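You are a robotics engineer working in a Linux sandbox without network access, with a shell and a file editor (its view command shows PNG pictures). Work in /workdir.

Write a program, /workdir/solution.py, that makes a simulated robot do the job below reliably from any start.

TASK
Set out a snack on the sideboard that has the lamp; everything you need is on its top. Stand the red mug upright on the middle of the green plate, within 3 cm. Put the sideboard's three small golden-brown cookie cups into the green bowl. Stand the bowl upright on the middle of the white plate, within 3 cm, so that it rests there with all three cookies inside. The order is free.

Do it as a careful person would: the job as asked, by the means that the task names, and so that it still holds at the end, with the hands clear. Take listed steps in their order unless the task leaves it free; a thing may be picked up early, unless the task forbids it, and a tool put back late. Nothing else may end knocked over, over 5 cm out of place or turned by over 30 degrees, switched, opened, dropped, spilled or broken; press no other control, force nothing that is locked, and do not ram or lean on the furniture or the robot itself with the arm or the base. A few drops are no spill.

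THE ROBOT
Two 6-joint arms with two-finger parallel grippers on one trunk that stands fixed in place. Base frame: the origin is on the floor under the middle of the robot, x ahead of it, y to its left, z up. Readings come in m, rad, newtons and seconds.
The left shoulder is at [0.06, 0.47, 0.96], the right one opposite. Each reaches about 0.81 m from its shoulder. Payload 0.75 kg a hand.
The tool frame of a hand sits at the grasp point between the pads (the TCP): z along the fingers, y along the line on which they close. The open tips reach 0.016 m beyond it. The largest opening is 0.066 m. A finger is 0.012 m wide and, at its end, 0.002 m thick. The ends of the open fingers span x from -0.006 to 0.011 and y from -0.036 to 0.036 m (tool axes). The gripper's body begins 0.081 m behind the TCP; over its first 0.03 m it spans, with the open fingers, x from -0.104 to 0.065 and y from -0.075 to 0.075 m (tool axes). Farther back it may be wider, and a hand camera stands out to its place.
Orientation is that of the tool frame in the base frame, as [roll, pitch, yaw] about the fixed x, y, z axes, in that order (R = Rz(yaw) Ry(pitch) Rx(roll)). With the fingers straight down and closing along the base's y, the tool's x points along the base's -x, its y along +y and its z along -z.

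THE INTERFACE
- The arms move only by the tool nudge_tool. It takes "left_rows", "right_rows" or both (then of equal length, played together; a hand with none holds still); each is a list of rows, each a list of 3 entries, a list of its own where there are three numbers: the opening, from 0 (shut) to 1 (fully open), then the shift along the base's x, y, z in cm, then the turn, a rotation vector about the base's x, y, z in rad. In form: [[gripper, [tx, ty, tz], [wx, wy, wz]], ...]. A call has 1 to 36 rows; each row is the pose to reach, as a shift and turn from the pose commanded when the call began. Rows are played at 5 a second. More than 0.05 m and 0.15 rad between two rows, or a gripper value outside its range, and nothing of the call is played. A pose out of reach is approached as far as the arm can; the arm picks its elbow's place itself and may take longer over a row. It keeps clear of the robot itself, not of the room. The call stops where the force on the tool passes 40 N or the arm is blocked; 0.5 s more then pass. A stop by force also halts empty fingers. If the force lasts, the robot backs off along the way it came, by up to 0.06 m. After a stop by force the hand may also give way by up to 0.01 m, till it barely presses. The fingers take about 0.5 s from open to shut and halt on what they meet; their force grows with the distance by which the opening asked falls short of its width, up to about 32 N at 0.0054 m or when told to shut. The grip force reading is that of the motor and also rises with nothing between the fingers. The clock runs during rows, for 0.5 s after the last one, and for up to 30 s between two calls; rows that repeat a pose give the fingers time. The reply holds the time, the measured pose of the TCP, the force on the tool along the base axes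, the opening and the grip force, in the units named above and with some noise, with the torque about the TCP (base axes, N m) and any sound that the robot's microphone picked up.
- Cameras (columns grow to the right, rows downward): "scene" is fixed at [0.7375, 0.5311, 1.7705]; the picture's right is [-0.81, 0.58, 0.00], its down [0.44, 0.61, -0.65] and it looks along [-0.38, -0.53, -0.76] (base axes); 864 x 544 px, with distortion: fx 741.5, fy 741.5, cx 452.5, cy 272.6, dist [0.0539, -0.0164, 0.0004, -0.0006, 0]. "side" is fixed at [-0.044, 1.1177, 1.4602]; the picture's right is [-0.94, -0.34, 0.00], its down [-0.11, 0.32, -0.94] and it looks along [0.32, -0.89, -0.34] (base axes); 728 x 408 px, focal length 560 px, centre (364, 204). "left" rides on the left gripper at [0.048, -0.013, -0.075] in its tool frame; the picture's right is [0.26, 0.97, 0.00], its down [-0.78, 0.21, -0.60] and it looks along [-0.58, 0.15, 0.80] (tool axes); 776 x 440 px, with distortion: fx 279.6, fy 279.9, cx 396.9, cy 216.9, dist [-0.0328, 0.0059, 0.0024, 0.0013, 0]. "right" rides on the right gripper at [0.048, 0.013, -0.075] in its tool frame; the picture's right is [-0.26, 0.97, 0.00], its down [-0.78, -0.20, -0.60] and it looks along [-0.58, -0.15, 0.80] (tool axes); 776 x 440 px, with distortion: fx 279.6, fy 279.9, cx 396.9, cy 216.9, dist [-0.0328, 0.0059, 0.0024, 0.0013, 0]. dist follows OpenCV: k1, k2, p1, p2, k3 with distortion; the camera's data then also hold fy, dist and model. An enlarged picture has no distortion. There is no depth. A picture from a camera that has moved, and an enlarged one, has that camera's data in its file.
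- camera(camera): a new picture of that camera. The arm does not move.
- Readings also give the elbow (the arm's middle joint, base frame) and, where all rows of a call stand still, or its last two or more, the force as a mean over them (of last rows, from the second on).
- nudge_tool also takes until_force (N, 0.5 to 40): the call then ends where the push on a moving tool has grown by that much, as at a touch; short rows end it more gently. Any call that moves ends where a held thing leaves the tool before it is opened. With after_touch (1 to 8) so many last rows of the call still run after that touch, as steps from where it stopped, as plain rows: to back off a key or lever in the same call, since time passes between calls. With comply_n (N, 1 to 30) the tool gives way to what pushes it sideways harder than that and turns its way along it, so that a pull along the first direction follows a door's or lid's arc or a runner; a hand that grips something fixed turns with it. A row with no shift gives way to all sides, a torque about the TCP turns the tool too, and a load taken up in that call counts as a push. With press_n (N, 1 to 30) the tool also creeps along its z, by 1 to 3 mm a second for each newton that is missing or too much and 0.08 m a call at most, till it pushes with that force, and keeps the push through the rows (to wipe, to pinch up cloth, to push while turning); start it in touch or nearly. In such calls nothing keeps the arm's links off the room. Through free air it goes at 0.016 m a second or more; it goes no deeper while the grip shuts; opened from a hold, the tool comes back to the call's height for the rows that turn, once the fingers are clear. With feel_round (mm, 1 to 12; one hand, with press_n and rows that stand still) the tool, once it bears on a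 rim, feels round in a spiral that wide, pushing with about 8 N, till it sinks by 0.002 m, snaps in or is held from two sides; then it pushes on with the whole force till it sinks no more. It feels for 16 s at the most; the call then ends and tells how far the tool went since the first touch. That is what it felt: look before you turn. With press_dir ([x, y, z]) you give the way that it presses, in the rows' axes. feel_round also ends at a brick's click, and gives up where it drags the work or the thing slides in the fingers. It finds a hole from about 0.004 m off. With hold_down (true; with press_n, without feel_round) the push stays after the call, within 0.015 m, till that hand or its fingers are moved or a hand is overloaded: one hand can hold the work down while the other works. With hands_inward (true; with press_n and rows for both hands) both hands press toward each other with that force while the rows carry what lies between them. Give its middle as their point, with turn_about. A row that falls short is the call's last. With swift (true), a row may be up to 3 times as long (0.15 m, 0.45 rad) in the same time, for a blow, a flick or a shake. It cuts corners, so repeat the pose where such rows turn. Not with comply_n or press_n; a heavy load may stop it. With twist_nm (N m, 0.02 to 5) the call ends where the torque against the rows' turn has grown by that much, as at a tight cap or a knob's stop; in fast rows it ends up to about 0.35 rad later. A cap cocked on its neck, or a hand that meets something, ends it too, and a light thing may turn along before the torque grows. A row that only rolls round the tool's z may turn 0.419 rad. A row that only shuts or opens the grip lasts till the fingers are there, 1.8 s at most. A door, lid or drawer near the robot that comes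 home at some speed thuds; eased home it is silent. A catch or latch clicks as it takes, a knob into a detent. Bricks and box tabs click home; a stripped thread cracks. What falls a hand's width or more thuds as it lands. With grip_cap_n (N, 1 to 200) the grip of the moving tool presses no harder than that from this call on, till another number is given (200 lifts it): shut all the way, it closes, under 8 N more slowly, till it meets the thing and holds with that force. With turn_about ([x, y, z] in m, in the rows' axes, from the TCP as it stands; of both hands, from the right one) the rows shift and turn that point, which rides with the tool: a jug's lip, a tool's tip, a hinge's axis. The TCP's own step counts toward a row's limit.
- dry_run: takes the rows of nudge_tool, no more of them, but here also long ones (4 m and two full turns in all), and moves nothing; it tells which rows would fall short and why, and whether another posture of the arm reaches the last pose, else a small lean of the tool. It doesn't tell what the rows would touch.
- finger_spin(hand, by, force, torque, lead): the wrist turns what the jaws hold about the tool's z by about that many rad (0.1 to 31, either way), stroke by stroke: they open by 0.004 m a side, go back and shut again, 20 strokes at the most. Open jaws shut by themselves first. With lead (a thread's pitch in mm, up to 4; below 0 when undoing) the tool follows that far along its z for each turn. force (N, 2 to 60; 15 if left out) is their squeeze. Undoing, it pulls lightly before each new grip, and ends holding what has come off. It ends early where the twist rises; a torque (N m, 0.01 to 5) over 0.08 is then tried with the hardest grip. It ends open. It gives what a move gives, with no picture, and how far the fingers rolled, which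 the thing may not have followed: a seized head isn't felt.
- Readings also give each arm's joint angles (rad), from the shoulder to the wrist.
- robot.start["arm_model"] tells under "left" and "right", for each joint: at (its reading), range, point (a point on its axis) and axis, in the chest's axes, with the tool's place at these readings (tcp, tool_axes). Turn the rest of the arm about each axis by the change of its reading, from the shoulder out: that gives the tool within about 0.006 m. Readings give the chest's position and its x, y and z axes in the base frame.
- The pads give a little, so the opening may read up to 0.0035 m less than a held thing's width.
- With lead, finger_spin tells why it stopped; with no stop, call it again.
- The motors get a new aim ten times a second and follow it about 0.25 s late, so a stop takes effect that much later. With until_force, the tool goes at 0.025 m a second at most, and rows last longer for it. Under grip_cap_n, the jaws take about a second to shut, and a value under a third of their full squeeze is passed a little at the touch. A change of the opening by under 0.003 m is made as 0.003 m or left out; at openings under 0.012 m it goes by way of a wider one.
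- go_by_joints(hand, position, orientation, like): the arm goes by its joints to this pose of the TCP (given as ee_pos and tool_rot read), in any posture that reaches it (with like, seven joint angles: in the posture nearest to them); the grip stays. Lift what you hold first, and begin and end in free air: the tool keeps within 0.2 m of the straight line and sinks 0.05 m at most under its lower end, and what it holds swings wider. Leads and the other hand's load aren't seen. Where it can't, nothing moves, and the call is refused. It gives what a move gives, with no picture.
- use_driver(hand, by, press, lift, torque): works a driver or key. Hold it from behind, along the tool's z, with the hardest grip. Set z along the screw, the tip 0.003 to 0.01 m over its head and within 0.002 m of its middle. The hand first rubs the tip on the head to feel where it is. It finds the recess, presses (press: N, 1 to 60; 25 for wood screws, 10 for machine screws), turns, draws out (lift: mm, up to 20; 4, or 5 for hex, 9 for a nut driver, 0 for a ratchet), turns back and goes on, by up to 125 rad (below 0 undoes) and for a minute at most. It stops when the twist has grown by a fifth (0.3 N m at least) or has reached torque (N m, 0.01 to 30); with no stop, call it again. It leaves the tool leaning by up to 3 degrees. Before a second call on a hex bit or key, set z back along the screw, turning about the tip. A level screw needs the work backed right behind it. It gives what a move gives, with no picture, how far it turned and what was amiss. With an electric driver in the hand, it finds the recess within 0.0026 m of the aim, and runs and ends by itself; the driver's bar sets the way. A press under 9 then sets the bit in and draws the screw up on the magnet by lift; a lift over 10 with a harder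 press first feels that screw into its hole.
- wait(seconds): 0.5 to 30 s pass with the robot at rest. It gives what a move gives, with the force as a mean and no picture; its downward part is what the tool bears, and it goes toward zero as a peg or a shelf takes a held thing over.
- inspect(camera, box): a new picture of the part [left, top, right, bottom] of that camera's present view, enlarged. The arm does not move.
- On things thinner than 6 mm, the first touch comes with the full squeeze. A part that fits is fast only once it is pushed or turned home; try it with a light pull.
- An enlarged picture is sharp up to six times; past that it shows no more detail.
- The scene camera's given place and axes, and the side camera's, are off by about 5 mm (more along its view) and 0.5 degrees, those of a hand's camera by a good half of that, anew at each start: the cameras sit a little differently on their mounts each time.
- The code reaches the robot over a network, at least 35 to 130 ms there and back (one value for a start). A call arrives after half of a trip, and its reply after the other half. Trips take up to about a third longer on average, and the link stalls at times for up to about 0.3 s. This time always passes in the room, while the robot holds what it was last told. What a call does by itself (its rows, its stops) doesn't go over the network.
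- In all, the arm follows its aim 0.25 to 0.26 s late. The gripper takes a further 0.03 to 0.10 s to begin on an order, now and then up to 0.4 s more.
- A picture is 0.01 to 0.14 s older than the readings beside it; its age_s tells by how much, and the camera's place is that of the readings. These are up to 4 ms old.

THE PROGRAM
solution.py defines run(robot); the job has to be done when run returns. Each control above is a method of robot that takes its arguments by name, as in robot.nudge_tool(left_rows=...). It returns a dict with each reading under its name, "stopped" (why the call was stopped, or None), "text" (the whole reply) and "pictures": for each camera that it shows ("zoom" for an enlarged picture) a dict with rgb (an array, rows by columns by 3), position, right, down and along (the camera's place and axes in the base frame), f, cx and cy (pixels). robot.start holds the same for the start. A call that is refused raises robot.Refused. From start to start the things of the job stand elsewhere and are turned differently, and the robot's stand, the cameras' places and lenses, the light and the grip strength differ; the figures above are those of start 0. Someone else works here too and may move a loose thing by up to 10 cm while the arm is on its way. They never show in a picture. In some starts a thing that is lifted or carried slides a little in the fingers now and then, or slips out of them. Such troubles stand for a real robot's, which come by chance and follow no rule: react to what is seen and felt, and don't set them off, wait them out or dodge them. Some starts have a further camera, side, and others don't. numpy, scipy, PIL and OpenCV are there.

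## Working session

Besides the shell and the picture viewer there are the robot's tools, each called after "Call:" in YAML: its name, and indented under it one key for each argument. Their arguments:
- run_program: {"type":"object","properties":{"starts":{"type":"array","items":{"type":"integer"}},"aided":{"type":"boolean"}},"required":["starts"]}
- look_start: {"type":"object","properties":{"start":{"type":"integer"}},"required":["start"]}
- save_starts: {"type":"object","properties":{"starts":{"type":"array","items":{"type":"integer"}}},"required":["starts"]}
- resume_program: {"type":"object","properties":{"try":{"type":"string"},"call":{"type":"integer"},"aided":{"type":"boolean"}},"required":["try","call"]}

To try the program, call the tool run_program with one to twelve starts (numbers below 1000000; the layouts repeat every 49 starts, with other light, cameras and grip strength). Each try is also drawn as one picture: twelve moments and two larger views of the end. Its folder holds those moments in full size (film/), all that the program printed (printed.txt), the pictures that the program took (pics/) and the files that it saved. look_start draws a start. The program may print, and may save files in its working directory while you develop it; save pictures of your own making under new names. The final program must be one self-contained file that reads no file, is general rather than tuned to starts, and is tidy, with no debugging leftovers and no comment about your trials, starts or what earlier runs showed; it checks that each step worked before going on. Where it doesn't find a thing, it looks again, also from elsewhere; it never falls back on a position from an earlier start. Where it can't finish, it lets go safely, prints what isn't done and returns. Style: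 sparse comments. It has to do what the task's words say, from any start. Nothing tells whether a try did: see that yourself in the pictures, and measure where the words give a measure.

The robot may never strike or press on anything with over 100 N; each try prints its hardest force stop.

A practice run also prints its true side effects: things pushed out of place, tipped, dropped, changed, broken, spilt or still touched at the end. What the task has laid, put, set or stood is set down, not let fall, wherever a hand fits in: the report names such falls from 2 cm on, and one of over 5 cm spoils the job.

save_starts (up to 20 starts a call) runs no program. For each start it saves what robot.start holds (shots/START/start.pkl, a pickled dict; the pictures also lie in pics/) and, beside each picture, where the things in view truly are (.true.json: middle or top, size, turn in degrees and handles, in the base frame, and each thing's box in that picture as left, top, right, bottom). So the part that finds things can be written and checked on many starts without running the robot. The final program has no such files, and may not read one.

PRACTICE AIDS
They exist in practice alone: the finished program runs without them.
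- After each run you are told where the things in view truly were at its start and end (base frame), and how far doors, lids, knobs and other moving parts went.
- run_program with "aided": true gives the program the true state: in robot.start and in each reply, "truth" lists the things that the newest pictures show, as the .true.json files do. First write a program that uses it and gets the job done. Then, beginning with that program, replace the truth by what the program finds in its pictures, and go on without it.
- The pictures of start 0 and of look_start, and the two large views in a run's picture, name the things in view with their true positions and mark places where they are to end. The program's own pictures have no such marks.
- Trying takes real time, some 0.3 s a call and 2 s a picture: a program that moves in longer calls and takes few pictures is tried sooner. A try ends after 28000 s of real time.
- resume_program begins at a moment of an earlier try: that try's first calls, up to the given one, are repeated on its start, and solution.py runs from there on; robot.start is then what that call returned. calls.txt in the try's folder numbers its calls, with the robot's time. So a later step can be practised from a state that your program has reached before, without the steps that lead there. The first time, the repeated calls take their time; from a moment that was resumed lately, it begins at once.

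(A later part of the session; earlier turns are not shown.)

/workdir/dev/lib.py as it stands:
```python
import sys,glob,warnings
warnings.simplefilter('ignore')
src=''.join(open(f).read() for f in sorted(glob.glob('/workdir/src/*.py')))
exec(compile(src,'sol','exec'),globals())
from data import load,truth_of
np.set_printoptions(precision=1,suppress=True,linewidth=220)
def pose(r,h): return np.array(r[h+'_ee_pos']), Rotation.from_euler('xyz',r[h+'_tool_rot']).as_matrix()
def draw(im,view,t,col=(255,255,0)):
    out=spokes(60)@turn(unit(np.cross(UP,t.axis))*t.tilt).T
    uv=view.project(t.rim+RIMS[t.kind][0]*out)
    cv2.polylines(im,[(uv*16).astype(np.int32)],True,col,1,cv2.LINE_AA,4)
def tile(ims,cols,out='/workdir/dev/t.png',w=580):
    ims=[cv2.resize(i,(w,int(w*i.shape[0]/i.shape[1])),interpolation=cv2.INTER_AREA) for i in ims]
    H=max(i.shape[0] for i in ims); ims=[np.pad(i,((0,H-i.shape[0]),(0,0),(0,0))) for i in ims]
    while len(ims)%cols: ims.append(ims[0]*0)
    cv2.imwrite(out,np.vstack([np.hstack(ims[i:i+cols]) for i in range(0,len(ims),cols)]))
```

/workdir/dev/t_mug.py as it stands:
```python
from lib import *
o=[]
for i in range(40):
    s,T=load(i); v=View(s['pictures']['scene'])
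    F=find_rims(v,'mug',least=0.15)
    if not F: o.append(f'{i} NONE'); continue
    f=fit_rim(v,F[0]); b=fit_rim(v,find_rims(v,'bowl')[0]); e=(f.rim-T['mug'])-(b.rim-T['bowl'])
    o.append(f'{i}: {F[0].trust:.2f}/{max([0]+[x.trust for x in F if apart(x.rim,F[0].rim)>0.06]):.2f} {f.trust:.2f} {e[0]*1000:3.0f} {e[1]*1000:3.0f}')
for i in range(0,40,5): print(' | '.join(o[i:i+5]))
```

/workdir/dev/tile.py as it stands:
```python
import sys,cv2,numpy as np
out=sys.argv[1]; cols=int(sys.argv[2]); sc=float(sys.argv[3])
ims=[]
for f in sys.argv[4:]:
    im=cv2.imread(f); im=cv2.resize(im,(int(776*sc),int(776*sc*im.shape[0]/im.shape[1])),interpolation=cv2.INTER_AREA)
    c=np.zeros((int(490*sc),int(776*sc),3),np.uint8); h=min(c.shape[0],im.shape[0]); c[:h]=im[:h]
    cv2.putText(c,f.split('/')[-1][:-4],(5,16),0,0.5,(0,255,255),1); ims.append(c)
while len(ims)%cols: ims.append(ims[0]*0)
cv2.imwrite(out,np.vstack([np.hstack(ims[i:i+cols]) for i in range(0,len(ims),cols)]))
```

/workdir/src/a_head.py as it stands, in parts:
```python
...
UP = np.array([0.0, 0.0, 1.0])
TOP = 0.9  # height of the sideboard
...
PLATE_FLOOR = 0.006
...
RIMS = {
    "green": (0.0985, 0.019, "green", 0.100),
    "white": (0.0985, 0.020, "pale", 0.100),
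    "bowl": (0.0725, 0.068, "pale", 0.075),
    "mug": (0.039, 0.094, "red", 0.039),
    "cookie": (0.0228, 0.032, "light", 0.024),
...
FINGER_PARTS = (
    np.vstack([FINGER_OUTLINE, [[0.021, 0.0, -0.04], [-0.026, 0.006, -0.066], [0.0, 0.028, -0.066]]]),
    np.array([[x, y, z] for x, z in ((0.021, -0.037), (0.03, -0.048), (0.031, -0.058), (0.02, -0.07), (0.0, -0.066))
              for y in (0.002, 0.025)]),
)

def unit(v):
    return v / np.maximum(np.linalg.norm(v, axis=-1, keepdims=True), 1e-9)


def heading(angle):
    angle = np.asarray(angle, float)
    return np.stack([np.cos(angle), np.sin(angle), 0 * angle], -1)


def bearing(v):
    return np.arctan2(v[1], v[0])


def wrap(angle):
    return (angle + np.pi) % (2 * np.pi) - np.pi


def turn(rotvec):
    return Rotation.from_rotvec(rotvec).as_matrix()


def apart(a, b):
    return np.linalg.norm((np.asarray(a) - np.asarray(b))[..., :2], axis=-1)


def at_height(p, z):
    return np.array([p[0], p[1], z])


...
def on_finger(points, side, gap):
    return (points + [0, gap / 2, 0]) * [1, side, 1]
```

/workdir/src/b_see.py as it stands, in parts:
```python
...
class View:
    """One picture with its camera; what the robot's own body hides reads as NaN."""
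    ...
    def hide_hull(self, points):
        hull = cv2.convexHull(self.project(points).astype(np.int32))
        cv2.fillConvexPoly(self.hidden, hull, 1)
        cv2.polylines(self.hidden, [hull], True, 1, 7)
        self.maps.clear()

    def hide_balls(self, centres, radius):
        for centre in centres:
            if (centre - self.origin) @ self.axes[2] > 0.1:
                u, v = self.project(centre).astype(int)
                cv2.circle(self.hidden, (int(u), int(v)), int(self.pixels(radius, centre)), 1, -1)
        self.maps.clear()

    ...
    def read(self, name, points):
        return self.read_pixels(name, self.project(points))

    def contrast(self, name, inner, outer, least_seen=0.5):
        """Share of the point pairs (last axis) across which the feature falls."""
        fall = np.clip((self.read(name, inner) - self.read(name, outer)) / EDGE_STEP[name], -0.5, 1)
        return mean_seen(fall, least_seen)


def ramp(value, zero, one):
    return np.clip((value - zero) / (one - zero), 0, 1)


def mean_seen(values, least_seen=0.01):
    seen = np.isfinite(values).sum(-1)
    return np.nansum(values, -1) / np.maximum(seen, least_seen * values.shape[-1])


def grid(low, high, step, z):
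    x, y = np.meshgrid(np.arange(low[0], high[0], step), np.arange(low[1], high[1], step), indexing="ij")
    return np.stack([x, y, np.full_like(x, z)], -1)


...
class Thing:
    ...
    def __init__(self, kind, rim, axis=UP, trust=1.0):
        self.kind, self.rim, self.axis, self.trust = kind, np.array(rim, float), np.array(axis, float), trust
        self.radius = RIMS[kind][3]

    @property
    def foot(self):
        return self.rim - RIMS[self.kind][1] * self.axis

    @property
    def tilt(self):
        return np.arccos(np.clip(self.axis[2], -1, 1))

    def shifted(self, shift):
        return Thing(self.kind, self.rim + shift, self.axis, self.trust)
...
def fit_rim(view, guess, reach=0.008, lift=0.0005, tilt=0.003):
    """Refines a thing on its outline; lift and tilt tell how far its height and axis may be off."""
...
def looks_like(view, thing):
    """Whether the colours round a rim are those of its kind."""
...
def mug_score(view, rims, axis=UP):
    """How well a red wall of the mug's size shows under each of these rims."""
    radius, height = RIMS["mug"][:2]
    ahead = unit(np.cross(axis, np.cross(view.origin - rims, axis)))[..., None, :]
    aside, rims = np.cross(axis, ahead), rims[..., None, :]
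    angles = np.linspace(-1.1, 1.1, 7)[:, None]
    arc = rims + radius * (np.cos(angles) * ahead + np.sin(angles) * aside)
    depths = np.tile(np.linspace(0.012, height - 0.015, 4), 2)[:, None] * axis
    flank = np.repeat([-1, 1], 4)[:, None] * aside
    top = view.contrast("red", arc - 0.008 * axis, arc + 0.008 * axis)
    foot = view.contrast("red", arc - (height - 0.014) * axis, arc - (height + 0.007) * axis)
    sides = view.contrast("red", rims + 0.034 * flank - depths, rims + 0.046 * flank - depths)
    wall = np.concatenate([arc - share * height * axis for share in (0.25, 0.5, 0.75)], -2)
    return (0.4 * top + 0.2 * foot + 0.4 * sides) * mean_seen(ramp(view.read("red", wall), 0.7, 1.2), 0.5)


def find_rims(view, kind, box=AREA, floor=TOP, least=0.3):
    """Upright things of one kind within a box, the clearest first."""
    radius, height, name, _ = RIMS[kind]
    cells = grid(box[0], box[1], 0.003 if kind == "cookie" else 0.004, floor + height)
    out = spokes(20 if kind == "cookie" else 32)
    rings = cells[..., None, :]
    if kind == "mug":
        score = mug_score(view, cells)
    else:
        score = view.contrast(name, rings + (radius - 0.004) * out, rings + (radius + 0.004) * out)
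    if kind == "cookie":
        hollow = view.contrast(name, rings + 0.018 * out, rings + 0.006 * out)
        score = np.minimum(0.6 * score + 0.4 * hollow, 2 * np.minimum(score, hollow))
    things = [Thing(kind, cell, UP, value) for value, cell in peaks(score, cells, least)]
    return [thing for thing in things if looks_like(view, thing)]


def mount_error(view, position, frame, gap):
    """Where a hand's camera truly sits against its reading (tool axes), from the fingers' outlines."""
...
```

View /workdir/dev/t.png

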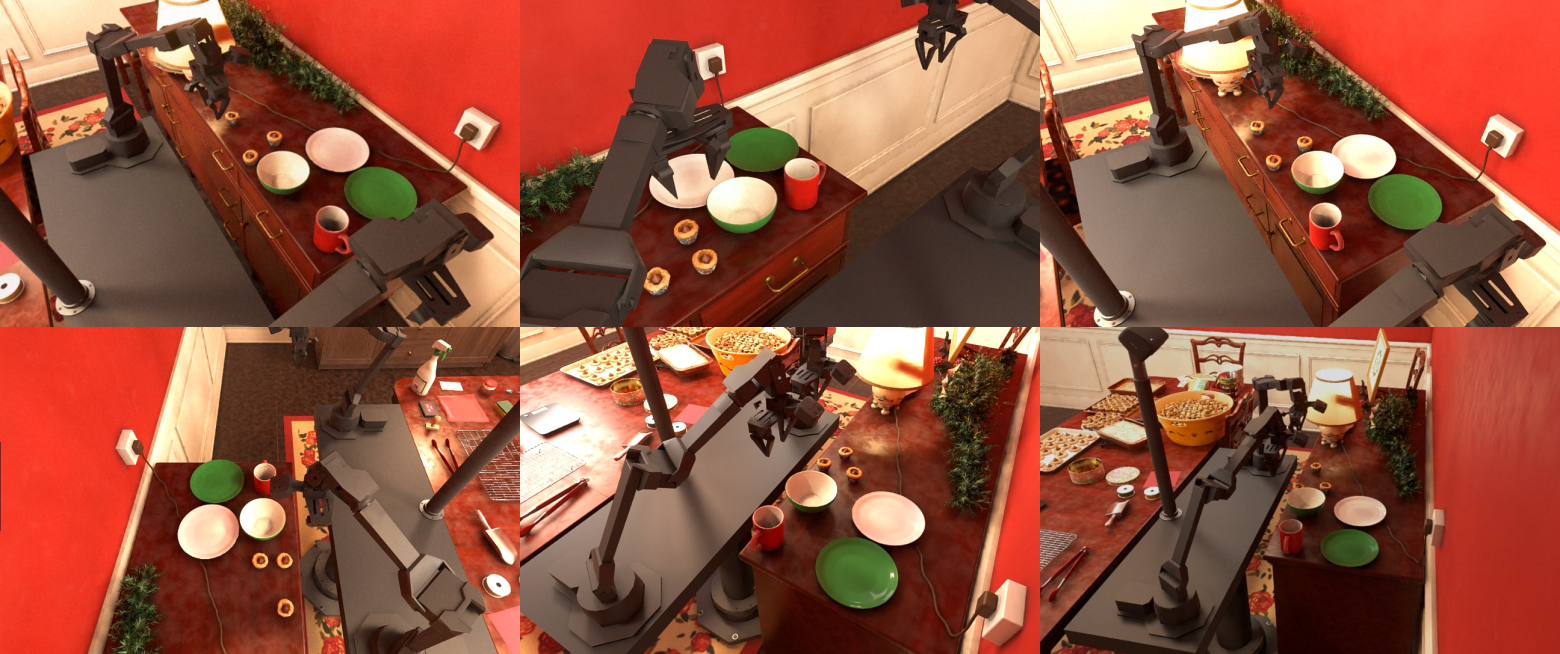

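```bash
cd /workdir; python3 - <<'E'
s=open('src/a_head.py').read()
s=s.replace('''

def unit(v):''','''
UPPER_ARM, FOREARM, HAND = 0.3059, 0.300, 0.1997
STRETCH = 0.57  # farthest that the wrist is taken from the shoulder
WIDEST = 0.066
PAD = np.array([0.003, 0.0, 0.0])  # middle of the pads, tool axes
GIVE = np.array([0.006, 0.0069, 0.0055])  # rad that waist, shoulder and elbow trail for each N m
SAG = np.array([0.0, -0.013, 0.0])
DRAG = np.array([[-0.65, 0.65], [-2.1, 3.7], [-1.5, 1.8]])  # N m read while a joint slides forward, backward
CLEAR_HEIGHT = TOP + 0.14


class Trouble(Exception):
    """A step did not work out."""


def unit(v):''',1)
open('src/a_head.py','w').write(s)
s=open('src/b_see.py').read()
s=s.replace('''    top = view.contrast("red", arc - 0.008 * axis, arc + 0.008 * axis)
''','''    top = view.contrast("red", arc - 0.008 * axis, arc + 0.008 * axis)
''').replace('''    depths = np.tile(np.linspace(0.012, height - 0.015, 4), 2)[:, None] * axis
    flank = np.repeat([-1, 1], 4)[:, None] * aside
''','''    spine = rims - np.linspace(0.012, height - 0.015, 4)[:, None] * axis
''').replace('''    sides = view.contrast("red", rims + 0.034 * flank - depths, rims + 0.046 * flank - depths)
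''','''    left, right = (view.contrast("red", spine + 0.034 * way, spine + 0.046 * way) for way in (aside, -aside))
''').replace('''    return (0.4 * top + 0.2 * foot + 0.4 * sides) * mean_seen(ramp(view.read("red", wall), 0.7, 1.2), 0.5)''',
'''    edges = 0.35 * top + 0.15 * (foot + left + right) + 0.2 * np.minimum(left, right)
    return edges * mean_seen(ramp(view.read("red", wall), 0.7, 1.2), 0.5)''')
s=s.replace('0.003 if kind == "cookie" else 0.004, floor','{"cookie": 0.003, "mug": 0.005}.get(kind, 0.004), floor')
open('src/b_see.py','w').write(s)
E
cat > src/c_move.py <<'E'


# ---------------------------------------------------------------- moving

def hand_frame(yaw, tilt, roll=0.0):
    """Tool axes with the fingers leaning by tilt from straight down toward yaw."""
    return Rotation.from_euler("ZYZ", [yaw, -tilt, roll]).as_matrix() @ np.diag([-1.0, 1.0, -1.0])


def rotation_vector(matrix):
    return Rotation.from_matrix(matrix).as_rotvec()


def hand_points(gap):
    """Outermost points of the fingers and the gripper's body, tool axes."""
    finger = np.array([[x, y, z] for xs, y, z in (((0.0, 0.01), 0.002, 0.015), ((-0.008, 0.015), 0.011, -0.008),
                                                  ((-0.017, 0.02), 0.023, -0.036), ((-0.025, 0.03), 0.028, -0.058))
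                       for x in xs])
    body = [[x, y, -0.081] for x, half in ((-0.104, 0.03), (-0.03, 0.075), (0.03, 0.075), (0.068, 0.035))
            for y in (-half, 0, half)]
    return np.vstack([on_finger(finger, -1, gap), on_finger(finger, 1, gap), body, [[0.06, 0, -0.065]]])


def clearance(points, things):
    """Least distance from these points to the things, taken as upright cylinders."""
    gaps = [np.maximum(apart(points, thing.middle) - thing.radius, points[:, 2] - thing.top).min() for thing in things]
    return min(gaps, default=1.0)


class Arm:
    def __init__(self, robot, name):
        self.robot, self.name, self.reply = robot, name, robot.start
        self.shoulder = np.add(robot.start["chest position"], robot.start["arm_model"][name]["point"][1])
        self.opening = 1.0
        self.drag = DRAG.copy()
        self.load = 0.0
        self.mount, self.mount_trust = np.zeros(3), 0.0

    def reading(self, key):
        return np.asarray(self.reply[f"{self.name}_{key}"], float)

    @property
    def position(self):
        return self.reading("ee_pos")

    @property
    def frame(self):
        return Rotation.from_euler("xyz", self.reading("tool_rot")).as_matrix()

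    @property
    def gap(self):
        return float(self.reading("finger_gap"))

    def toward(self, point):
        return bearing(point - self.shoulder)

    def stretch(self, position, frame):
        return np.linalg.norm(position - HAND * frame[:, 2] - self.shoulder)

    def eased(self, position, frame):
        """The frame, leaning outward as far as it takes to bring the position within easy reach."""
        for lean in np.arange(0, 0.9, 0.01):
            leaning = turn(lean * heading(self.toward(position) - np.pi / 2)) @ frame
            if self.stretch(position, leaning) <= STRETCH or leaning[2, 2] > -0.5:
                break
        return leaning

    def least_tilt(self, position):
        return np.arccos(np.clip(-self.eased(position, hand_frame(self.toward(position), 0))[2, 2], -1, 1))

    def posture(self, position, frame):
        """Angles, axes and pivots of waist, shoulder and elbow."""
        reach = position - HAND * frame[:, 2] - self.shoulder
        span = min(np.linalg.norm(reach), UPPER_ARM + FOREARM - 0.001)
        yaw = bearing(reach)
        rise = np.arctan2(reach[2], np.hypot(*reach[:2]))
        rise += np.arccos((UPPER_ARM ** 2 + span ** 2 - FOREARM ** 2) / (2 * UPPER_ARM * span))
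        bend = np.arccos((span ** 2 - UPPER_ARM ** 2 - FOREARM ** 2) / (2 * UPPER_ARM * FOREARM))
        elbow = self.shoulder + UPPER_ARM * (np.cos(rise) * heading(yaw) + np.sin(rise) * UP)
        hinge = heading(yaw + np.pi / 2)
        return np.array([yaw, -rise, bend]), np.array([UP, hinge, hinge]), np.array([self.shoulder] * 2 + [elbow])

    def torques(self):
        _, axes, pivots = self.posture(self.position, self.frame)
        wrist = self.position - HAND * self.frame[:, 2]
        return np.cross(axes, wrist - pivots) @ self.reading("contact_force") + axes @ self.reading("torque")

    def play(self, shifts, twists=None, **options):
        twists = np.zeros((len(shifts), 3)) if twists is None else twists
        rows = [[float(self.opening), (100 * shift).tolist(), twist.tolist()] for shift, twist in zip(shifts, twists)]
        self.reply = self.robot.nudge_tool(**{f"{self.name}_rows": rows}, **options)
        return not self.reply["stopped"]

    def between(self, position, frame, shares):
        """Poses along the straight way there; the hand turns relative to the waist."""
        first, last = self.position, np.asarray(position)
        local = turn(-self.toward(first) * UP) @ self.frame
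        swing = rotation_vector(turn(-self.toward(last) * UP) @ frame @ local.T)
        places = [first + share * (last - first) for share in shares]
        return [(place, turn(self.toward(place) * UP) @ turn(share * swing) @ local)
                for place, share in zip(places, shares)]

    def follow(self, poses):
        """Plays the poses, each led by what the joints' friction will hold back."""
        torque = self.torques()
        angles = self.posture(self.position, self.frame)[0]
        aims, frames = [], []
        for place, frame in [(self.position, self.frame)] + poses:
            reached, axes, pivots = self.posture(place, frame)
            levers = np.cross(axes, place - pivots)
            low, high = self.drag.T - self.load * levers[:, 2]
            pulled = torque - np.clip(8 * (reached - angles) / GIVE, -3, 3)
            torque, angles = np.clip(pulled, np.minimum(low, torque), np.maximum(high, torque)), reached
            lead = SAG - GIVE * torque
            aims.append(place + lead @ levers)
            frames.append(turn(lead @ axes) @ frame)
        return self.play(np.array(aims[1:]) - aims[0], rotation_vector(np.array(frames[1:]) @ frames[0].T))

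    def move(self, position, frame=None, speed=0.09):
        frame = self.eased(position, self.frame if frame is None else frame)
        stops = 0
        while True:
            swing = np.linalg.norm(rotation_vector(frame @ self.frame.T))
            count = max(3, int(np.ceil(max(np.linalg.norm(position - self.position) / (speed / 5), swing / 0.07))))
            steps = np.linspace(0, 1, min(count, 36) + 1)[1:]
            shares = (steps - 0.4 * np.sin(2 * np.pi * steps) / (2 * np.pi)) * len(steps) / count
            arrived = self.follow(self.between(position, frame, shares))
            self.check_hold()
            stops += not arrived
            if stops > 1:
                raise Trouble(f"the {self.name} arm was stopped: {self.reply['stopped']}")
            if arrived and count <= 36:
                return

    def settle(self, position, frame=None, speed=0.06, within=0.003):
        frame = self.frame if frame is None else frame
        for _ in range(3):
            self.move(position, frame, speed)
            if np.linalg.norm(position - self.position) < within:
                return

    def travel(self, position, frame, height=CLEAR_HEIGHT):
        """Goes there, crossing no lower than height."""
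        if self.position[2] < height - 0.012:
            self.move(at_height(self.position, height))
        if position[2] < height - 0.004:
            self.move(at_height(position, height), frame)
        self.move(position, frame)

    def grip(self, opening, cap=None):
        self.opening = opening
        self.play(np.zeros((4 if opening == 0 else 2, 3)), **({} if cap is None else {"grip_cap_n": cap}))

    def check_hold(self):
        if self.load and self.gap < 0.002:
            self.load = 0.0
            raise Trouble(f"the {self.name} hand lost what it held")

    def lower(self, floor, yielded):
        """Goes down to floor at most, till the arm has yielded so far to a support; tells whether it has."""
        owed = 0.0
        while self.position[2] > floor and owed < yielded:
            before = self.position[2]
            free = self.play(np.array([-0.004 * UP]))
            self.check_hold()
            if not free:
                return True
            owed = max(0.0, owed + 0.0035 - (before - self.position[2]))
        return owed >= yielded

    def hide(self, view, position, frame):
        elbow = self.posture(position, frame)[2][2]
        wrist = position - HAND * frame[:, 2]
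        for a, b in ((self.shoulder, elbow), (elbow, wrist), (wrist, position - 0.1 * frame[:, 2])):
            view.hide_balls(np.linspace(a, b, 12), 0.045)
        points = position + hand_points(self.gap) @ frame.T
        view.hide_hull(points[:16])
        view.hide_hull(np.vstack([points[16:], points[16:] - 0.06 * frame[:, 2]]))

    def view(self):
        picture = self.robot.camera(camera=self.name)["pictures"][self.name]
        if self.mount_trust < 0.85 and not self.load:
            mount, trust = mount_error(View(picture), self.position, self.frame, self.gap)
            if trust > max(self.mount_trust, 0.6):
                self.mount, self.mount_trust = mount, trust
        view = View(picture, self.frame @ self.mount)
        for side in (-1, 1):
            for part in FINGER_PARTS:
                view.hide_hull(self.position + on_finger(part, side, self.gap) @ self.frame.T)
        return view
E
cat > src/d_job.py <<'E'


# ---------------------------------------------------------------- the job

class Job:
    def __init__(self, robot):
        self.robot = robot
        self.left, self.right = Arm(robot, "left"), Arm(robot, "right")
        self.scene = robot.start["pictures"]["scene"]
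        self.things, self.cookies, self.filled = {}, [], 0
        self.bias_samples = []

    @property
    def bias(self):
        """How far the hands' cameras place things from where the scene camera does."""
        return np.median(self.bias_samples, 0) if self.bias_samples else np.zeros(3)

    def others(self, thing):
        return [other for other in list(self.things.values()) + self.cookies if apart(other.rim, thing.rim) > 0.02]

    # ------------------------------------------------------------ looking

    def rest(self, arm):
        """Parks an arm where it hides least from the scene camera."""
        def hidden(pose):
            view = View(self.scene)
            arm.hide(view, *pose)
            return np.isnan(view.read("pale", grid([0.27, -0.3], [0.7, 0.45], 0.02, TOP + 0.03))).mean()

        yaws = (-0.65, -1.05, -1.45) if arm is self.left else (0.65, 0.0, -0.6, 1.05, 1.45)
        poses = [(at_height(arm.shoulder + 0.26 * heading(yaw), TOP + 0.19), hand_frame(yaw, 0)) for yaw in yaws]
        position, frame = min(poses, key=lambda pose: round(hidden(pose), 2))
        if np.linalg.norm(position - arm.position) > 0.03:
            arm.travel(position, frame)

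    def scene_view(self):
        view = View(self.robot.camera(camera="scene")["pictures"]["scene"], self.bias)
        for arm in (self.left, self.right):
            arm.hide(view, arm.position, arm.frame)
        return view

    def survey(self):
        for arm in (self.left, self.right):
            self.rest(arm)
        view = self.scene_view()
        self.things = {}
        for kind in RIMS:
            found = [fit_rim(view, thing) for thing in find_rims(view, kind, least=0.42)[:5 if kind == "cookie" else 2]]
            for thing in found:
                thing.scene = thing.rim - self.bias
            if kind == "cookie":
                self.cookies = [thing for thing in found if clearance(thing.rim[None] * [1, 1, 0], self.things.values()) > 0.01][:3 - self.filled]
            elif found:
                self.things[kind] = found[0]

    def look_closely(self, arm, thing, within, view=None):
        view = view or arm.view()
        box = np.array([thing.rim[:2] - within, thing.rim[:2] + within])
        floor = TOP
        slack = {} if thing.kind == "cookie" else {"lift": 0.006, "tilt": 0.04}
        guesses = [thing] + find_rims(view, thing.kind, box, floor)[:3]
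        fits = [fit_rim(view, guess, **slack) for guess in guesses]
        fits = [fit for fit in fits if fit.trust > 0.5 and apart(fit.rim, thing.rim) < 1.3 * within and looks_like(view, fit)]
        if not fits:
            raise Trouble(f"the {thing.kind} is not where it was")
        seen = max(fits, key=lambda fit: fit.trust - 5 * apart(fit.rim, thing.rim))
        if thing.scene is not None and apart(seen.rim, thing.scene) < 0.04:
            self.bias_samples.append(at_height(seen.rim - thing.scene, 0))
        if thing.kind != "cookie":
            self.things[thing.kind] = seen
        return seen

    # ------------------------------------------------------------ handling

    def reach_for(self, arm, thing, plan, opening, near):
        """Brings the open fingers round a thing; plan gives the grasp's offset from its rim, and the tool's axes."""
        arm.opening = opening
        for _ in range(4):
            offset, frame = plan(thing)
            arm.travel(thing.rim + offset - 0.085 * frame[:, 2], frame)
            before, thing = thing, self.look_closely(arm, thing, 0.11)
            if apart(before.rim, thing.rim) > 0.035:
                continue
            for _ in range(3):
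                arm.move(thing.rim + offset - near * frame[:, 2], frame, 0.06)
                thing = self.look_closely(arm, thing, 0.02)
                if np.abs((thing.rim + offset - arm.position) @ frame[:, :2]).max() < 0.005:
                    arm.settle(thing.rim + offset, frame, 0.04, 0.004)
                    return thing
        raise Trouble(f"the hand could not be lined up with the {thing.kind}")

    def cookie_grasp(self, cookie):
        arm = self.left
        tilt = max(0.1, min(0.4, arm.least_tilt(at_height(self.things["bowl"].rim, TOP + 0.08))))

        def cost(swing):
            frame = hand_frame(arm.toward(cookie.rim) + swing, tilt)
            points = cookie.rim + hand_points(WIDEST) @ frame.T
            return 0.002 * abs(swing) - min(clearance(points, self.others(cookie)), 0.016)

        frame = hand_frame(arm.toward(cookie.rim) + min(np.linspace(-1.6, 1.6, 17), key=cost), tilt)
        return -0.001 * UP - frame @ PAD, frame

    def put_cookie(self, cookie):
        arm = self.left
        cookie = self.reach_for(arm, cookie, self.cookie_grasp, 1.0, 0.035)
        self.cookies = [other for other in self.cookies if apart(other.rim, cookie.rim) > 0.03]
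        arm.grip(0, cap=4)
        if not 0.03 < arm.gap < 0.058:
            raise Trouble("the fingers shut beside the cookie")
        arm.load = 0.3
        held = (cookie.rim - arm.position) @ arm.frame
        tilt = np.arccos(-arm.frame[2, 2])
        bowl = self.things["bowl"]
        yaw = arm.toward(bowl.rim)
        arm.travel(at_height(bowl.rim - 0.03 * heading(yaw), TOP + 0.125), hand_frame(yaw, tilt), TOP + 0.125)
        view = arm.view()
        view.hide_balls([arm.position + arm.frame @ held - 0.008 * UP], 0.03)
        bowl = self.look_closely(arm, bowl, 0.11, view)
        radius, angle, swing = ((0.012, np.pi, 0), (0.035, 0.76, 0.35), (0.035, -0.76, -0.35))[self.filled]
        frame = hand_frame(yaw + swing, tilt)
        spot = bowl.rim + radius * heading(yaw + angle) - frame @ held
        rest = TOP + 0.011 + (0 if radius < 0.02 else 0.014) + 0.032
        arm.move(at_height(spot, TOP + 0.115), frame)
        arm.move(at_height(spot, rest + 0.03), frame, 0.05)
        arm.move(at_height(spot, rest + 0.012), frame, 0.04)
        arm.lower(rest + 0.001, 0.004)
        arm.load = 0.0
        arm.grip(0.88)
        self.filled += 1
        arm.move(arm.position + 0.05 * UP, speed=0.06)
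        arm.move(at_height(bowl.rim - 0.04 * heading(yaw), TOP + 0.15), hand_frame(yaw, 0.15))
        self.look_closely(arm, bowl, 0.03)

    def bowl_grasp(self, bowl):
        yaw = self.left.toward(bowl.rim)
        frame = hand_frame(yaw, 0.42, np.pi / 2)
        return -0.0675 * heading(yaw) - 0.016 * UP - frame @ PAD, frame

    def mug_grasp(self, mug):
        arm = self.right
        tilt = max(0.35, arm.least_tilt(at_height(self.things["green"].rim, TOP + 0.11)))
        yaw = arm.toward(mug.rim)
        frame = hand_frame(yaw, tilt)
        return 0.037 * heading(yaw + np.pi / 2) - 0.014 * UP - frame @ PAD, frame

    def stand_on_plate(self, arm, kind, plate_kind, plan):
        thing = self.reach_for(arm, self.things[kind], plan, 0.52, 0.042)
        arm.grip(0, cap=200)
        if not 0.003 < arm.gap < 0.02:
            raise Trouble(f"the fingers missed the {kind}'s wall")
        arm.load = 3.0
        offset, grasp = at_height(thing.rim - arm.position, 0), arm.frame
        rest = arm.position[2] + PLATE_FLOOR
        plate = self.things[plate_kind]
        spin = turn((arm.toward(plate.rim) - arm.toward(thing.rim)) * UP)
        arm.travel(at_height(plate.rim - spin @ offset, rest + 0.033), spin @ grasp, rest + 0.033)
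        arm.view()
        view = self.scene_view()
        found = find_rims(view, plate_kind, np.array([plate.rim[:2] - 0.12, plate.rim[:2] + 0.12]))
        if found:
            plate = fit_rim(view, found[0])
        arm.move(at_height(plate.rim - spin @ offset, rest + 0.022), spin @ grasp, 0.04)
        arm.move(at_height(plate.rim - spin @ offset, rest + 0.01), spin @ grasp, 0.04)
        arm.lower(rest - 0.02, 0.009)
        arm.load = 0.0
        arm.grip(0.45)
        arm.move(arm.position - 0.06 * arm.frame[:, 2] + 0.01 * UP, speed=0.06)
        arm.view()

    def on_plate(self, kind, plate_kind):
        return apart(self.things[kind].rim, self.things[plate_kind].rim) < 0.02

    def step(self):
        """Does the next thing that is missing; False when nothing is."""
        if self.cookies:
            self.put_cookie(min(self.cookies, key=lambda cookie: apart(cookie.rim, self.things["bowl"].rim)))
            return True
        self.survey()
        if len(self.things) < 4:
            raise Trouble("not everything was found")
        if self.cookies:
            return True
        if not self.on_plate("bowl", "white"):
            self.stand_on_plate(self.left, "bowl", "white", self.bowl_grasp)
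        elif not self.on_plate("mug", "green"):
            self.stand_on_plate(self.right, "mug", "green", self.mug_grasp)
        else:
            return False
        return True

    def let_go(self):
        for arm in (self.left, self.right):
            if arm.opening == 0:
                arm.load = 0.0
                arm.grip(0.9)


def run(robot):
    job = Job(robot)
    troubles = 0
    for _ in range(14):
        try:
            if not job.step():
                return
        except Trouble as trouble:
            print("trouble:", trouble)
            job.let_go()
            job.cookies = []
            troubles += 1
            if troubles > 3:
                return
E
python3 - <<'E'
s=open('/workdir/src/b_see.py').read()
s=s.replace('''        self.radius = RIMS[kind][3]
''','''        self.radius = RIMS[kind][3]
        self.scene = None  # its rim as the scene camera alone placed it

    @property
    def middle(self):
        return (self.rim + self.foot) / 2

    @property
    def top(self):
        return max(self.rim[2], self.foot[2]) + self.radius * np.sin(self.tilt) + 0.008 * (self.kind == "cookie")
''')
open('/workdir/src/b_see.py','w').write(s)
E
cat > dev/wrap.py <<'E'


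# ================= dev logging
import pickle as _pk, time as _time, traceback as _tb
_LOG=[]; _S={'n':0,'T':None,'prev':{}, 't':0}
def _f(v,k=1000): return '['+' '.join(f'{x*k:.0f}' for x in np.ravel(v))+']'
def _true(kind,near=None):
    T=_S['T'] or []
    nm={'cookie':'cookie cup','bowl':'cereal bowl','mug':'mug'}.get(kind,'side plate'); o=[]
    for t in T:
        if t['name']!=nm: continue
        c=np.array(t['centre'],float)
        if kind=='mug' and t.get('handles'):
            h=np.array(t['handles'][0])-c; h[2]=0; c=c-0.019*unit(h)
        c[2]+={'cookie':0.012,'bowl':0.034,'mug':0.047}.get(kind,0.009); o.append((c,t['tilt']))
    if near is not None and o: return min(o,key=lambda x:apart(x[0],near))
    return o
def _err(th):
    t=_true(th.kind,th.rim)
    return f"{th.kind}{_f(th.rim)} tr{th.trust:.2f} tl{np.degrees(th.tilt):.0f}"+(f" e{_f(th.rim-t[0])}/{t[1]}" if t else '')
class _Proxy:
    def __init__(s,r): s._r=r; s.start=r.start; s.Refused=r.Refused; _S['T']=r.start.get('truth')
    def __getattr__(s,name):
        fn=getattr(s._r,name)
        def call(**kw):
            r=fn(**kw); _S['n']+=1; _S['t']=r.get('time_s',_S['t'])
            if r.get('truth'):
                old=_S['T'] or []; _S['T']=r['truth']
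                for t in r['truth']:
                    if t['name'] not in('cookie cup','cereal bowl','mug','side plate'): continue
                    same=[o for o in old if o['name']==t['name']]
                    if not same: continue
                    o=min(same,key=lambda o:np.linalg.norm(np.subtract(o['centre'],t['centre'])))
                    d=np.linalg.norm(np.subtract(o['centre'],t['centre']))
                    if d>0.006 or abs(o['tilt']-t['tilt'])>8: print(f"      ~{_S['n']} {t['name']} {_f(t['centre'])} tilt {t['tilt']} d{d*1000:.0f}")
            if r.get('stopped'): print(f"  !!{_S['n']} STOP",r['stopped'][:200])
            for k in r:
                if 'sound' in k and r[k]: print(f"  !!{_S['n']} SOUND",r[k])
            _LOG.append((_S['n'],name,kw,{k:v for k,v in r.items() if k!='pictures'}))
            return r
        return call
def _wrap(cls,name,after):
    fn=getattr(cls,name)
    def w(self,*a,**k):
        o=fn(self,*a,**k); after(self,o,*a,**k); return o
    setattr(cls,name,w)
_wrap(Arm,'move',lambda s,o,p,*a,**k: print(f"   {_S['n']} {_S['t']:.0f}s {s.name[0]} mv{_f(p)} e{_f(s.position-p)} F{_f(s.reading('contact_force'),1)} g{s.gap*1000:.1f}"))
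_wrap(Arm,'grip',lambda s,o,*a,**k: print(f"  {_S['n']} grip {a} g{s.gap*1000:.1f} f{s.reading('gripper_force')} at{_f(s.position)}"))
_wrap(Arm,'lower',lambda s,o,*a,**k: print(f"  {_S['n']} lower {_f(a)} {o} at{_f(s.position)}"))
def _viewlog(s,o,*a,**k): _LOG.append((_S['n'],'view',{},dict(hand=s.name,p=s.position,R=s.frame,gap=s.gap,mount=s.mount,mt=s.mount_trust,load=s.load)))
_wrap(Arm,'view',_viewlog)
_wrap(Job,'look_closely',lambda s,o,arm,*a,**k: print(f"  {_S['n']} look {_err(o)} mt{arm.mount_trust:.2f}"))
_wrap(Job,'survey',lambda s,o,*a,**k: print(f"{_S['n']} SURVEY bias{_f(s.bias[:2])} "+' | '.join(_err(t) for t in list(s.things.values())+s.cookies)))
_run=run
def run(robot):
    t0=_time.time()
    try: _run(_Proxy(robot))
    except Exception: _tb.print_exc(); print('CRASH',_tb.format_exc()[-900:])
    finally: _pk.dump(_LOG,open('log.pkl','wb'))
    print('\n'*30+f"END {_S['n']} calls {_S['t']:.0f}s real {_time.time()-t0:.0f}")
E
cat > build.sh <<'E'
#!/bin/sh
cd /workdir; cat src/*.py > solution.py
[ "$1" = dev ] && cat dev/wrap.py >> solution.py
python3 -c "import ast;ast.parse(open('/workdir/solution.py').read())" && wc -l solution.py
E
chmod +x build.sh; ./build.sh dev; cd dev; python3 t_mug.py
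```

```text
801 solution.py
0: 0.61/0.37 0.75   0  -3 | 1: 0.69/0.33 0.71   1  -3 | 2: 0.86/0.42 0.93   0  -4 | 3: 0.92/0.42 0.96  -2  -1 | 4: 0.52/0.58 0.75  -1  -5
5: 0.66/0.36 0.84  -0  -1 | 6: 1.00/0.47 0.91  -1  -1 | 7: 0.81/0.31 0.89  -1  -2 | 8: 0.76/0.42 0.82  -2   2 | 9: 0.81/0.42 0.88  -1  -6
10: 1.00/0.53 0.93  -2  -1 | 11: 0.71/0.30 0.80  -2  -2 | 12: 0.68/0.37 0.86  -2  -3 | 13: 0.57/0.55 0.55 164  93 | 14: 0.81/0.46 0.91  -3  -2
15: 0.72/0.33 0.80   0  -1 | 16: 0.62/0.33 0.79  -2  -0 | 17: 0.76/0.36 0.80  -5   0 | 18: 0.80/0.46 0.89   1   1 | 19: 0.96/0.50 0.95  -0 -10
20: 0.67/0.35 0.84  -1  -0 | 21: 0.38/0.39 0.71   3  -9 | 22: 0.80/0.46 0.93   2   4 | 23: 0.74/0.38 0.84   0  -1 | 24: 0.85/0.41 0.82  -4  -3
25: 0.83/0.41 0.93   1  -0 | 26: 0.74/0.44 0.88   1  -2 | 27: 0.57/0.43 0.68   2 -17 | 28: 0.83/0.43 0.93  -4  -2 | 29: 0.79/0.49 0.79   1  -6
30: 0.86/0.49 0.96  -0  -2 | 31: 0.80/0.34 0.88  -1   0 | 32: 0.74/0.38 0.84   1  -1 | 33: 0.72/0.51 0.75  -4  -1 | 34: 0.99/0.40 0.96  -0   0
35: 0.70/0.38 0.80  -1  -1 | 36: 0.55/0.29 0.80  -0  -2 | 37: 0.98/0.45 0.96  -3  -2 | 38: 0.83/0.41 0.80   1  -1 | 39: 0.82/0.37 0.91  -3   1
```

Call:
run_program:
  starts: [1]
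  aided: true

```text
start 1: the program ran to its end; ended at 223 s after 128 calls; force stops 0; side effects: none; picture: runs/007_start1/film.png
truly, at the start (base frame, m): mug middle [0.396, -0.159, 0.947], turned -90.0 degrees; side plate middle [0.6, -0.185, 0.91], turned -90.0 degrees; cookie cup middle [0.394, 0.133, 0.92], turned -102.0 degrees; cereal bowl middle [0.43, 0.0, 0.934], turned -90.0 degrees; cookie cup middle [0.465, 0.121, 0.921], turned -96.0 degrees; cookie cup middle [0.387, 0.225, 0.92], turned -163.0 degrees; side plate middle [0.61, 0.02, 0.911], turned -90.0 degrees; lamp knob middle [0.399, 0.514, 0.985], turned to 90.0 degrees (shut 0.0, open 90.0)
truly, at the end (base frame, m): mug middle [0.396, -0.159, 0.947], turned -90.0 degrees; side plate middle [0.6, -0.185, 0.91], turned -90.0 degrees; cookie cup middle [0.604, -0.02, 0.948], turned -121.0 degrees; cereal bowl middle [0.608, 0.012, 0.941], turned -78.0 degrees; cookie cup middle [0.636, 0.009, 0.944], turned 52.0 degrees; cookie cup middle [0.593, 0.022, 0.934], turned -158.0 degrees; side plate middle [0.609, 0.02, 0.911], turned -90.0 degrees; table lamp middle [0.399, 0.602, 1.075], turned -90.0 degrees; silver tray middle [0.374, 0.812, 0.917], turned -80.0 degrees
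truly, parts that move: lamp knob turns from 0 (shut) to 90 (open) degrees: 90 at the start, 90 to 90 on the way, 90 at the end; right sideboard drawer slides from 0 (shut) to 340 (open) mm: 0 at the start, 0 to 0 on the way, 0 at the end; wide sideboard drawer slides from 0 (shut) to 340 (open) mm: 0 at the start, 0 to 0 on the way, 0 at the end
v[361 85 1040] e[0 1 -6] F[-10 13 -6] g36.0
   99 180s l mv[361 85 1030] e[-2 -2 -2] F[13 -15 5] g36.0
  100 look bowl[417 2 971] tr0.80 tl1 e[-9 5 3]/0 mt0.86
   101 182s l mv[367 71 994] e[-1 1 -1] F[2 -3 7] g36.0
  102 look bowl[418 3 971] tr0.95 tl1 e[-8 6 3]/0 mt0.86
   103 184s l mv[379 59 955] e[0 0 -1] F[-10 13 -2] g36.0
      ~104 cookie cup [411 -36 943] tilt 18 d8
      ~104 cereal bowl [421 -7 935] tilt 2 d6
      ~104 cookie cup [448 -15 939] tilt 65 d9
  104 grip (0,) g11.0 f26.3 at[381 58 954]
      ~105 cookie cup [415 -38 986] tilt 18 d43
      ~105 cereal bowl [424 -9 978] tilt 3 d43
      ~105 cookie cup [451 -17 982] tilt 65 d43
      ~105 cookie cup [412 4 971] tilt 3 d43
   105 187s l mv[381 58 993] e[2 -2 3] F[1 -1 -13] g11.0
      ~106 cookie cup [607 -17 988] tilt 24 d156
      ~106 cereal bowl [610 14 978] tilt 10 d187
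      ~106 cookie cup [638 12 985] tilt 58 d189
      ~106 cookie cup [596 23 969] tilt 10 d151
   106 189s l mv[557 67 993] e[-1 1 -6] F[-24 19 -11] g11.0
      ~109 cookie cup [612 -17 983] tilt 24 d7
      ~109 cereal bowl [616 13 973] tilt 10 d8
      ~109 cookie cup [644 12 980] tilt 58 d8
      ~109 cookie cup [602 22 964] tilt 10 d8
   109 191s l mv[560 67 982] e[1 1 0] F[-26 20 -11] g11.0
      ~110 cookie cup [609 -18 966] tilt 23 d17
      ~110 cereal bowl [612 13 957] tilt 8 d16
      ~110 cookie cup [640 11 963] tilt 60 d17
      ~110 cookie cup [597 22 948] tilt 9 d17
   110 192s l mv[560 67 970] e[-2 0 -2] F[-12 10 -5] g11.0
  118 lower [940 9] True at[560 65 950]
      ~119 cookie cup [610 -24 952] tilt 23 d8
      ~119 cereal bowl [615 7 944] tilt 6 d5
      ~119 cookie cup [642 4 950] tilt 62 d9
  119 grip (0.45,) g30.0 f0.5 at[559 66 946]
      ~120 cookie cup [604 -20 948] tilt 18 d8
      ~120 cereal bowl [608 12 941] tilt 1 d9
      ~120 cookie cup [636 9 944] tilt 67 d10
      ~120 cookie cup [593 22 934] tilt 1 d9
   120 201s l mv[535 86 1008] e[2 -1 1] F[20 -17 4] g29.8
   122 202s l mv[537 85 1040] e[-0 0 -3] F[-18 13 -10] g29.8
   123 208s l mv[267 313 1090] e[-1 1 10] F[11 -7 6] g29.8
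124 SURVEY bias[-4 0] green[596 -187 919] tr0.93 tl0 e[-4 -2 0]/0 | white[606 24 920] tr0.71 tl0 e[-3 4 0]/1 | bowl[250 548 968] tr0.60 tl0 e[-358 536 -7]/1 | mug[391 -140 994] tr0.91 tl0 e[-5 0 -0]/0
   126 222s l mv[154 512 1040] e[0 1 0] F[-6 -3 4] g34.8
   127 223s l mv[154 512 1030] e[-2 -1 2] F[3 1 10] g34.8
trouble: the bowl is not where it was






























END 128 calls 223s real 284
```

```bash
cd /workdir; grep -v '^$' runs/007_start1/printed.txt | cut -c1-260 | head -95; python3 dev/tile.py dev/t.png 3 0.8 runs/007_start1/pics/{125,109,098}_scene.png runs/007_start1/pics/{108,103,122}_left.png; ls runs/007_start1/pics/*.png | xargs -n1 basename | tr '\n' ' '
```

```text
   1 3s l mv[267 313 1090] e[-3 3 6] F[9 -8 9] g66.0
   2 6s r mv[267 -313 1090] e[-2 -2 4] F[10 8 8] g66.0
3 SURVEY bias[0 0] green[602 -184 919] tr0.94 tl0 e[2 1 0]/0 | white[610 23 920] tr0.99 tl0 e[-0 3 0]/1 | bowl[429 3 968] tr1.00 tl0 e[-1 3 0]/0 | mug[395 -139 994] tr0.75 tl0 e[-1 1 0]/0 | cookie[387 229 932] tr1.00 tl0 e[-0 4 0]/0 | cookie[393 137 932] tr1.0
   4 16s l mv[480 140 1040] e[4 0 -6] F[-24 14 -11] g66.0
   5 17s l mv[480 140 1012] e[-1 0 -2] F[-6 3 -0] g66.0
  6 look cookie[382 221 932] tr0.52 tl0 e[-5 -4 0]/0 mt0.00
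   7 19s l mv[479 140 1040] e[1 -1 1] F[8 -6 -3] g66.0
   8 25s l mv[362 236 1040] e[-4 0 8] F[12 -8 5] g66.0
   9 26s l mv[362 236 1012] e[-0 1 -1] F[1 -2 6] g66.0
  10 look cookie[378 226 932] tr0.60 tl0 e[-9 1 0]/0 mt0.86
   11 28s l mv[371 231 965] e[2 -0 -4] F[1 -3 8] g66.0
  12 look cookie[379 229 932] tr0.56 tl0 e[-8 4 0]/0 mt0.86
   13 30s l mv[382 227 932] e[-1 -0 -2] F[1 -3 7] g66.0
  14 grip (0,) g44.9 f5.1 at[381 228 929]
      ~15 cookie cup [387 222 1021] tilt 1 d101
   15 34s l mv[381 228 1025] e[0 -1 5] F[-2 -1 -10] g44.6
      ~16 cookie cup [413 19 1010] tilt 0 d145
   16 37s l mv[410 27 1025] e[-1 -1 -5] F[-16 20 -9] g44.6
  17 look bowl[425 5 971] tr0.64 tl3 e[-5 5 3]/0 mt0.86
      ~18 cookie cup [421 5 1006] tilt 1 d17
   18 39s l mv[419 13 1015] e[-2 -0 0] F[-16 21 -7] g44.6
      ~19 cookie cup [422 7 963] tilt 1 d43
   19 41s l mv[419 13 973] e[0 1 -0] F[3 -6 6] g44.6
      ~20 cookie cup [422 7 945] tilt 1 d18
   20 42s l mv[419 13 955] e[0 1 -0] F[3 -4 6] g44.6
  23 lower [944 4] False at[420 14 942]
  24 grip (0.88,) g57.6 f0.0 at[420 14 942]
   25 47s l mv[420 14 992] e[3 -3 3] F[-2 3 -9] g57.6
   26 48s l mv[401 36 1050] e[1 -1 0] F[-2 2 -9] g57.6
  27 look bowl[423 5 972] tr0.94 tl4 e[-6 4 4]/0 mt0.86
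   28 53s l mv[479 139 1040] e[-1 1 1] F[-23 14 -10] g65.8
   29 54s l mv[479 139 1013] e[-1 1 -1] F[3 -2 5] g65.8
  30 look cookie[457 111 932] tr0.56 tl0 e[-8 -10 -1]/0 mt0.86
   31 56s l mv[463 116 965] e[0 -4 0] F[-24 17 -8] g65.8
  32 look cookie[459 113 932] tr0.54 tl0 e[-6 -8 -1]/0 mt0.86
   33 58s l mv[464 119 965] e[-2 2 -3] F[26 -17 5] g65.8
trouble: the cookie is not where it was
   35 60s l mv[462 121 1040] e[4 0 2] F[-3 0 -10] g65.8
   36 65s l mv[267 313 1090] e[-4 1 6] F[11 -8 6] g65.8
37 SURVEY bias[-4 -5] green[598 -189 919] tr0.98 tl0 e[-2 -4 0]/0 | white[605 18 920] tr0.90 tl0 e[-5 -2 0]/1 | bowl[423 1 968] tr0.67 tl0 e[-6 0 0]/0 | mug[391 -144 994] tr0.75 tl0 e[-5 -4 0]/0 | cookie[389 133 932] tr1.00 tl0 e[-5 -0 0]/0 | cookie[459 117 93
   38 75s l mv[475 135 1040] e[3 1 -6] F[-20 11 -9] g65.8
   39 76s l mv[475 135 1012] e[0 -1 3] F[3 -1 6] g65.8
  40 look cookie[461 121 932] tr0.56 tl0 e[-4 -0 -1]/0 mt0.86
   41 78s l mv[467 127 965] e[-1 -2 1] F[-4 4 1] g65.8
trouble: the cookie is not where it was
   43 80s l mv[466 125 1040] e[2 3 -2] F[-1 1 -7] g65.8
   44 86s l mv[267 313 1090] e[-3 -0 9] F[10 -7 6] g65.8
45 SURVEY bias[-3 -1] green[599 -185 919] tr0.99 tl0 e[-1 -0 0]/0 | white[606 22 920] tr1.00 tl0 e[-4 2 0]/1 | bowl[425 5 968] tr0.73 tl0 e[-4 4 0]/0 | mug[392 -140 994] tr0.70 tl0 e[-4 -0 0]/0 | cookie[390 136 932] tr1.00 tl0 e[-4 3 0]/0 | cookie[460 121 932]
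   46 96s l mv[476 138 1040] e[2 1 -4] F[-22 12 -9] g65.8
   47 97s l mv[476 138 1013] e[-0 -2 0] F[-2 1 3] g65.8
  48 look cookie[465 122 932] tr0.52 tl0 e[0 1 -1]/0 mt0.86
   49 99s l mv[471 128 965] e[-4 0 3] F[6 -2 7] g65.8
  50 look cookie[458 111 932] tr0.52 tl0 e[-7 -10 -1]/0 mt0.86
   51 100s l mv[463 117 965] e[3 1 0] F[-12 8 -1] g65.8
  52 look cookie[458 113 932] tr0.54 tl0 e[-7 -8 -1]/0 mt0.86
   53 102s l mv[456 110 932] e[-3 -2 -1] F[6 -3 7] g65.8
  54 grip (0,) g39.8 f4.8 at[453 109 928]
      ~55 cookie cup [468 117 1021] tilt 10 d100
   55 107s l mv[453 109 1025] e[2 -2 3] F[-2 1 -10] g39.8
      ~56 cookie cup [394 39 1021] tilt 5 d102
   56 112s l mv[406 28 1025] e[-1 -1 0] F[-14 21 -10] g39.8
  57 look bowl[424 6 971] tr0.80 tl3 e[-5 5 3]/0 mt0.86
      ~58 cookie cup [447 4 1006] tilt 17 d65
   58 114s l mv[463 -4 1015] e[-1 3 -2] F[-16 20 -7] g39.8
      ~59 cookie cup [451 1 981] tilt 15 d25
   59 116s l mv[463 -4 987] e[3 -0 0] F[-17 21 -6] g39.8
      ~60 cookie cup [448 1 965] tilt 13 d16
   60 117s l mv[463 -4 969] e[0 -1 2] F[-18 23 -7] g39.8
      ~62 cookie cup [448 0 962] tilt 4 d3
  62 lower [958 4] True at[465 -6 968]
      ~63 cookie cup [452 -13 936] tilt 68 d29
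      ~63 cookie cup [412 9 928] tilt 1 d7
  63 grip (0.88,) g57.8 f0.0 at[463 -6 963]
   64 121s l mv[463 -6 1013] e[0 -1 -2] F[2 -2 -8] g57.8
   65 123s l mv[399 37 1050] e[2 -1 4] F[6 -6 -4] g57.8
  66 look bowl[423 4 973] tr1.01 tl2 e[-6 3 5]/0 mt0.86
   67 125s l mv[373 153 1040] e[-4 1 4] F[12 -14 6] g66.0
   68 126s l mv[373 153 1013] e[1 3 -1] F[2 -3 8] g66.0
  69 look cookie[386 137 932] tr0.62 tl0 e[-8 4 0]/0 mt0.86
   70 128s l mv[380 142 965] e[-1 0 -2] F[2 0 7] g66.0
trouble: the cookie is not where it was
   72 130s l mv[379 143 1040] e[3 -2 4] F[1 1 -10] g66.0
   73 133s l mv[267 313 1090] e[-2 3 3] F[10 -8 6] g66.0
74 SURVEY bias[-4 -0] green[599 -184 919] tr0.98 tl0 e[-1 1 0]/0 | white[606 23 920] tr0.98 tl0 e[-4 3 0]/1 | bowl[425 6 968] tr0.78 tl0 e[-4 5 0]/0 | mug[391 -139 994] tr0.71 tl0 e[-5 1 0]/0 | cookie[390 137 932] tr1.00 tl0 e[-4 4 0]/0
   75 141s l mv[373 153 1040] e[-1 0 -3] F[-10 11 -5] g66.0
   76 142s l mv[373 153 1013] e[-0 0 -3] F[3 -4 7] g66.0
  77 look cookie[385 137 932] tr0.56 tl0 e[-9 4 0]/0 mt0.86
   78 144s l mv[380 143 965] e[-0 0 -1] F[3 -2 6] g66.0
  79 look cookie[387 139 932] tr0.58 tl0 e[-7 6 0]/0 mt0.86
   80 146s l mv[389 137 932] e[1 2 -4] F[1 -2 7] g66.0
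   81 147s l mv[389 137 932] e[0 -2 2] F[-1 1 -7] g66.0
  82 grip (0,) g46.1 f4.8 at[391 133 936]
      ~83 cookie cup [396 127 1019] tilt 2 d98
   83 151s l mv[391 133 1025] e[3 -3 9] F[-1 1 -10] g46.1
      ~84 cookie cup [406 25 1007] tilt 0 d81
000_left.png 000_right.png 000_scene.png 000_side.png 004_scene.png 008_left.png 013_left.png 015_left.png 022_left.png 034_left.png 038_left.png 040_left.png 042_left.png 047_scene.png 051_left.png 053_left.png 058_scene.png 062_left.png 064_left.png 066_left.png 073_left.png 083_left.png 087_left.png 089_left.png 093_scene.png 097_left.png 099_left.png 106_left.png 117_left.png 120_scene.png 124_left.png 126_left.png 132_left.png 133_scene.png 147_left.png 150_scene.png 155_left.png [ WARN:0@0.016] global loadsave.cpp:275 findDecoder imread_('runs/007_start1/pics/125_scene.png'): can't open/read file: check file path/integrity
Traceback (most recent call last):
  File "/workdir/dev/tile.py", line 5, in <module>
    im=cv2.imread(f); im=cv2.resize(im,(int(776*sc),int(776*sc*im.shape[0]/im.shape[1])),interpolation=cv2.INTER_AREA)
                                                               ^^^^^^^^
AttributeError: 'NoneType' object has no attribute 'shape'
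```

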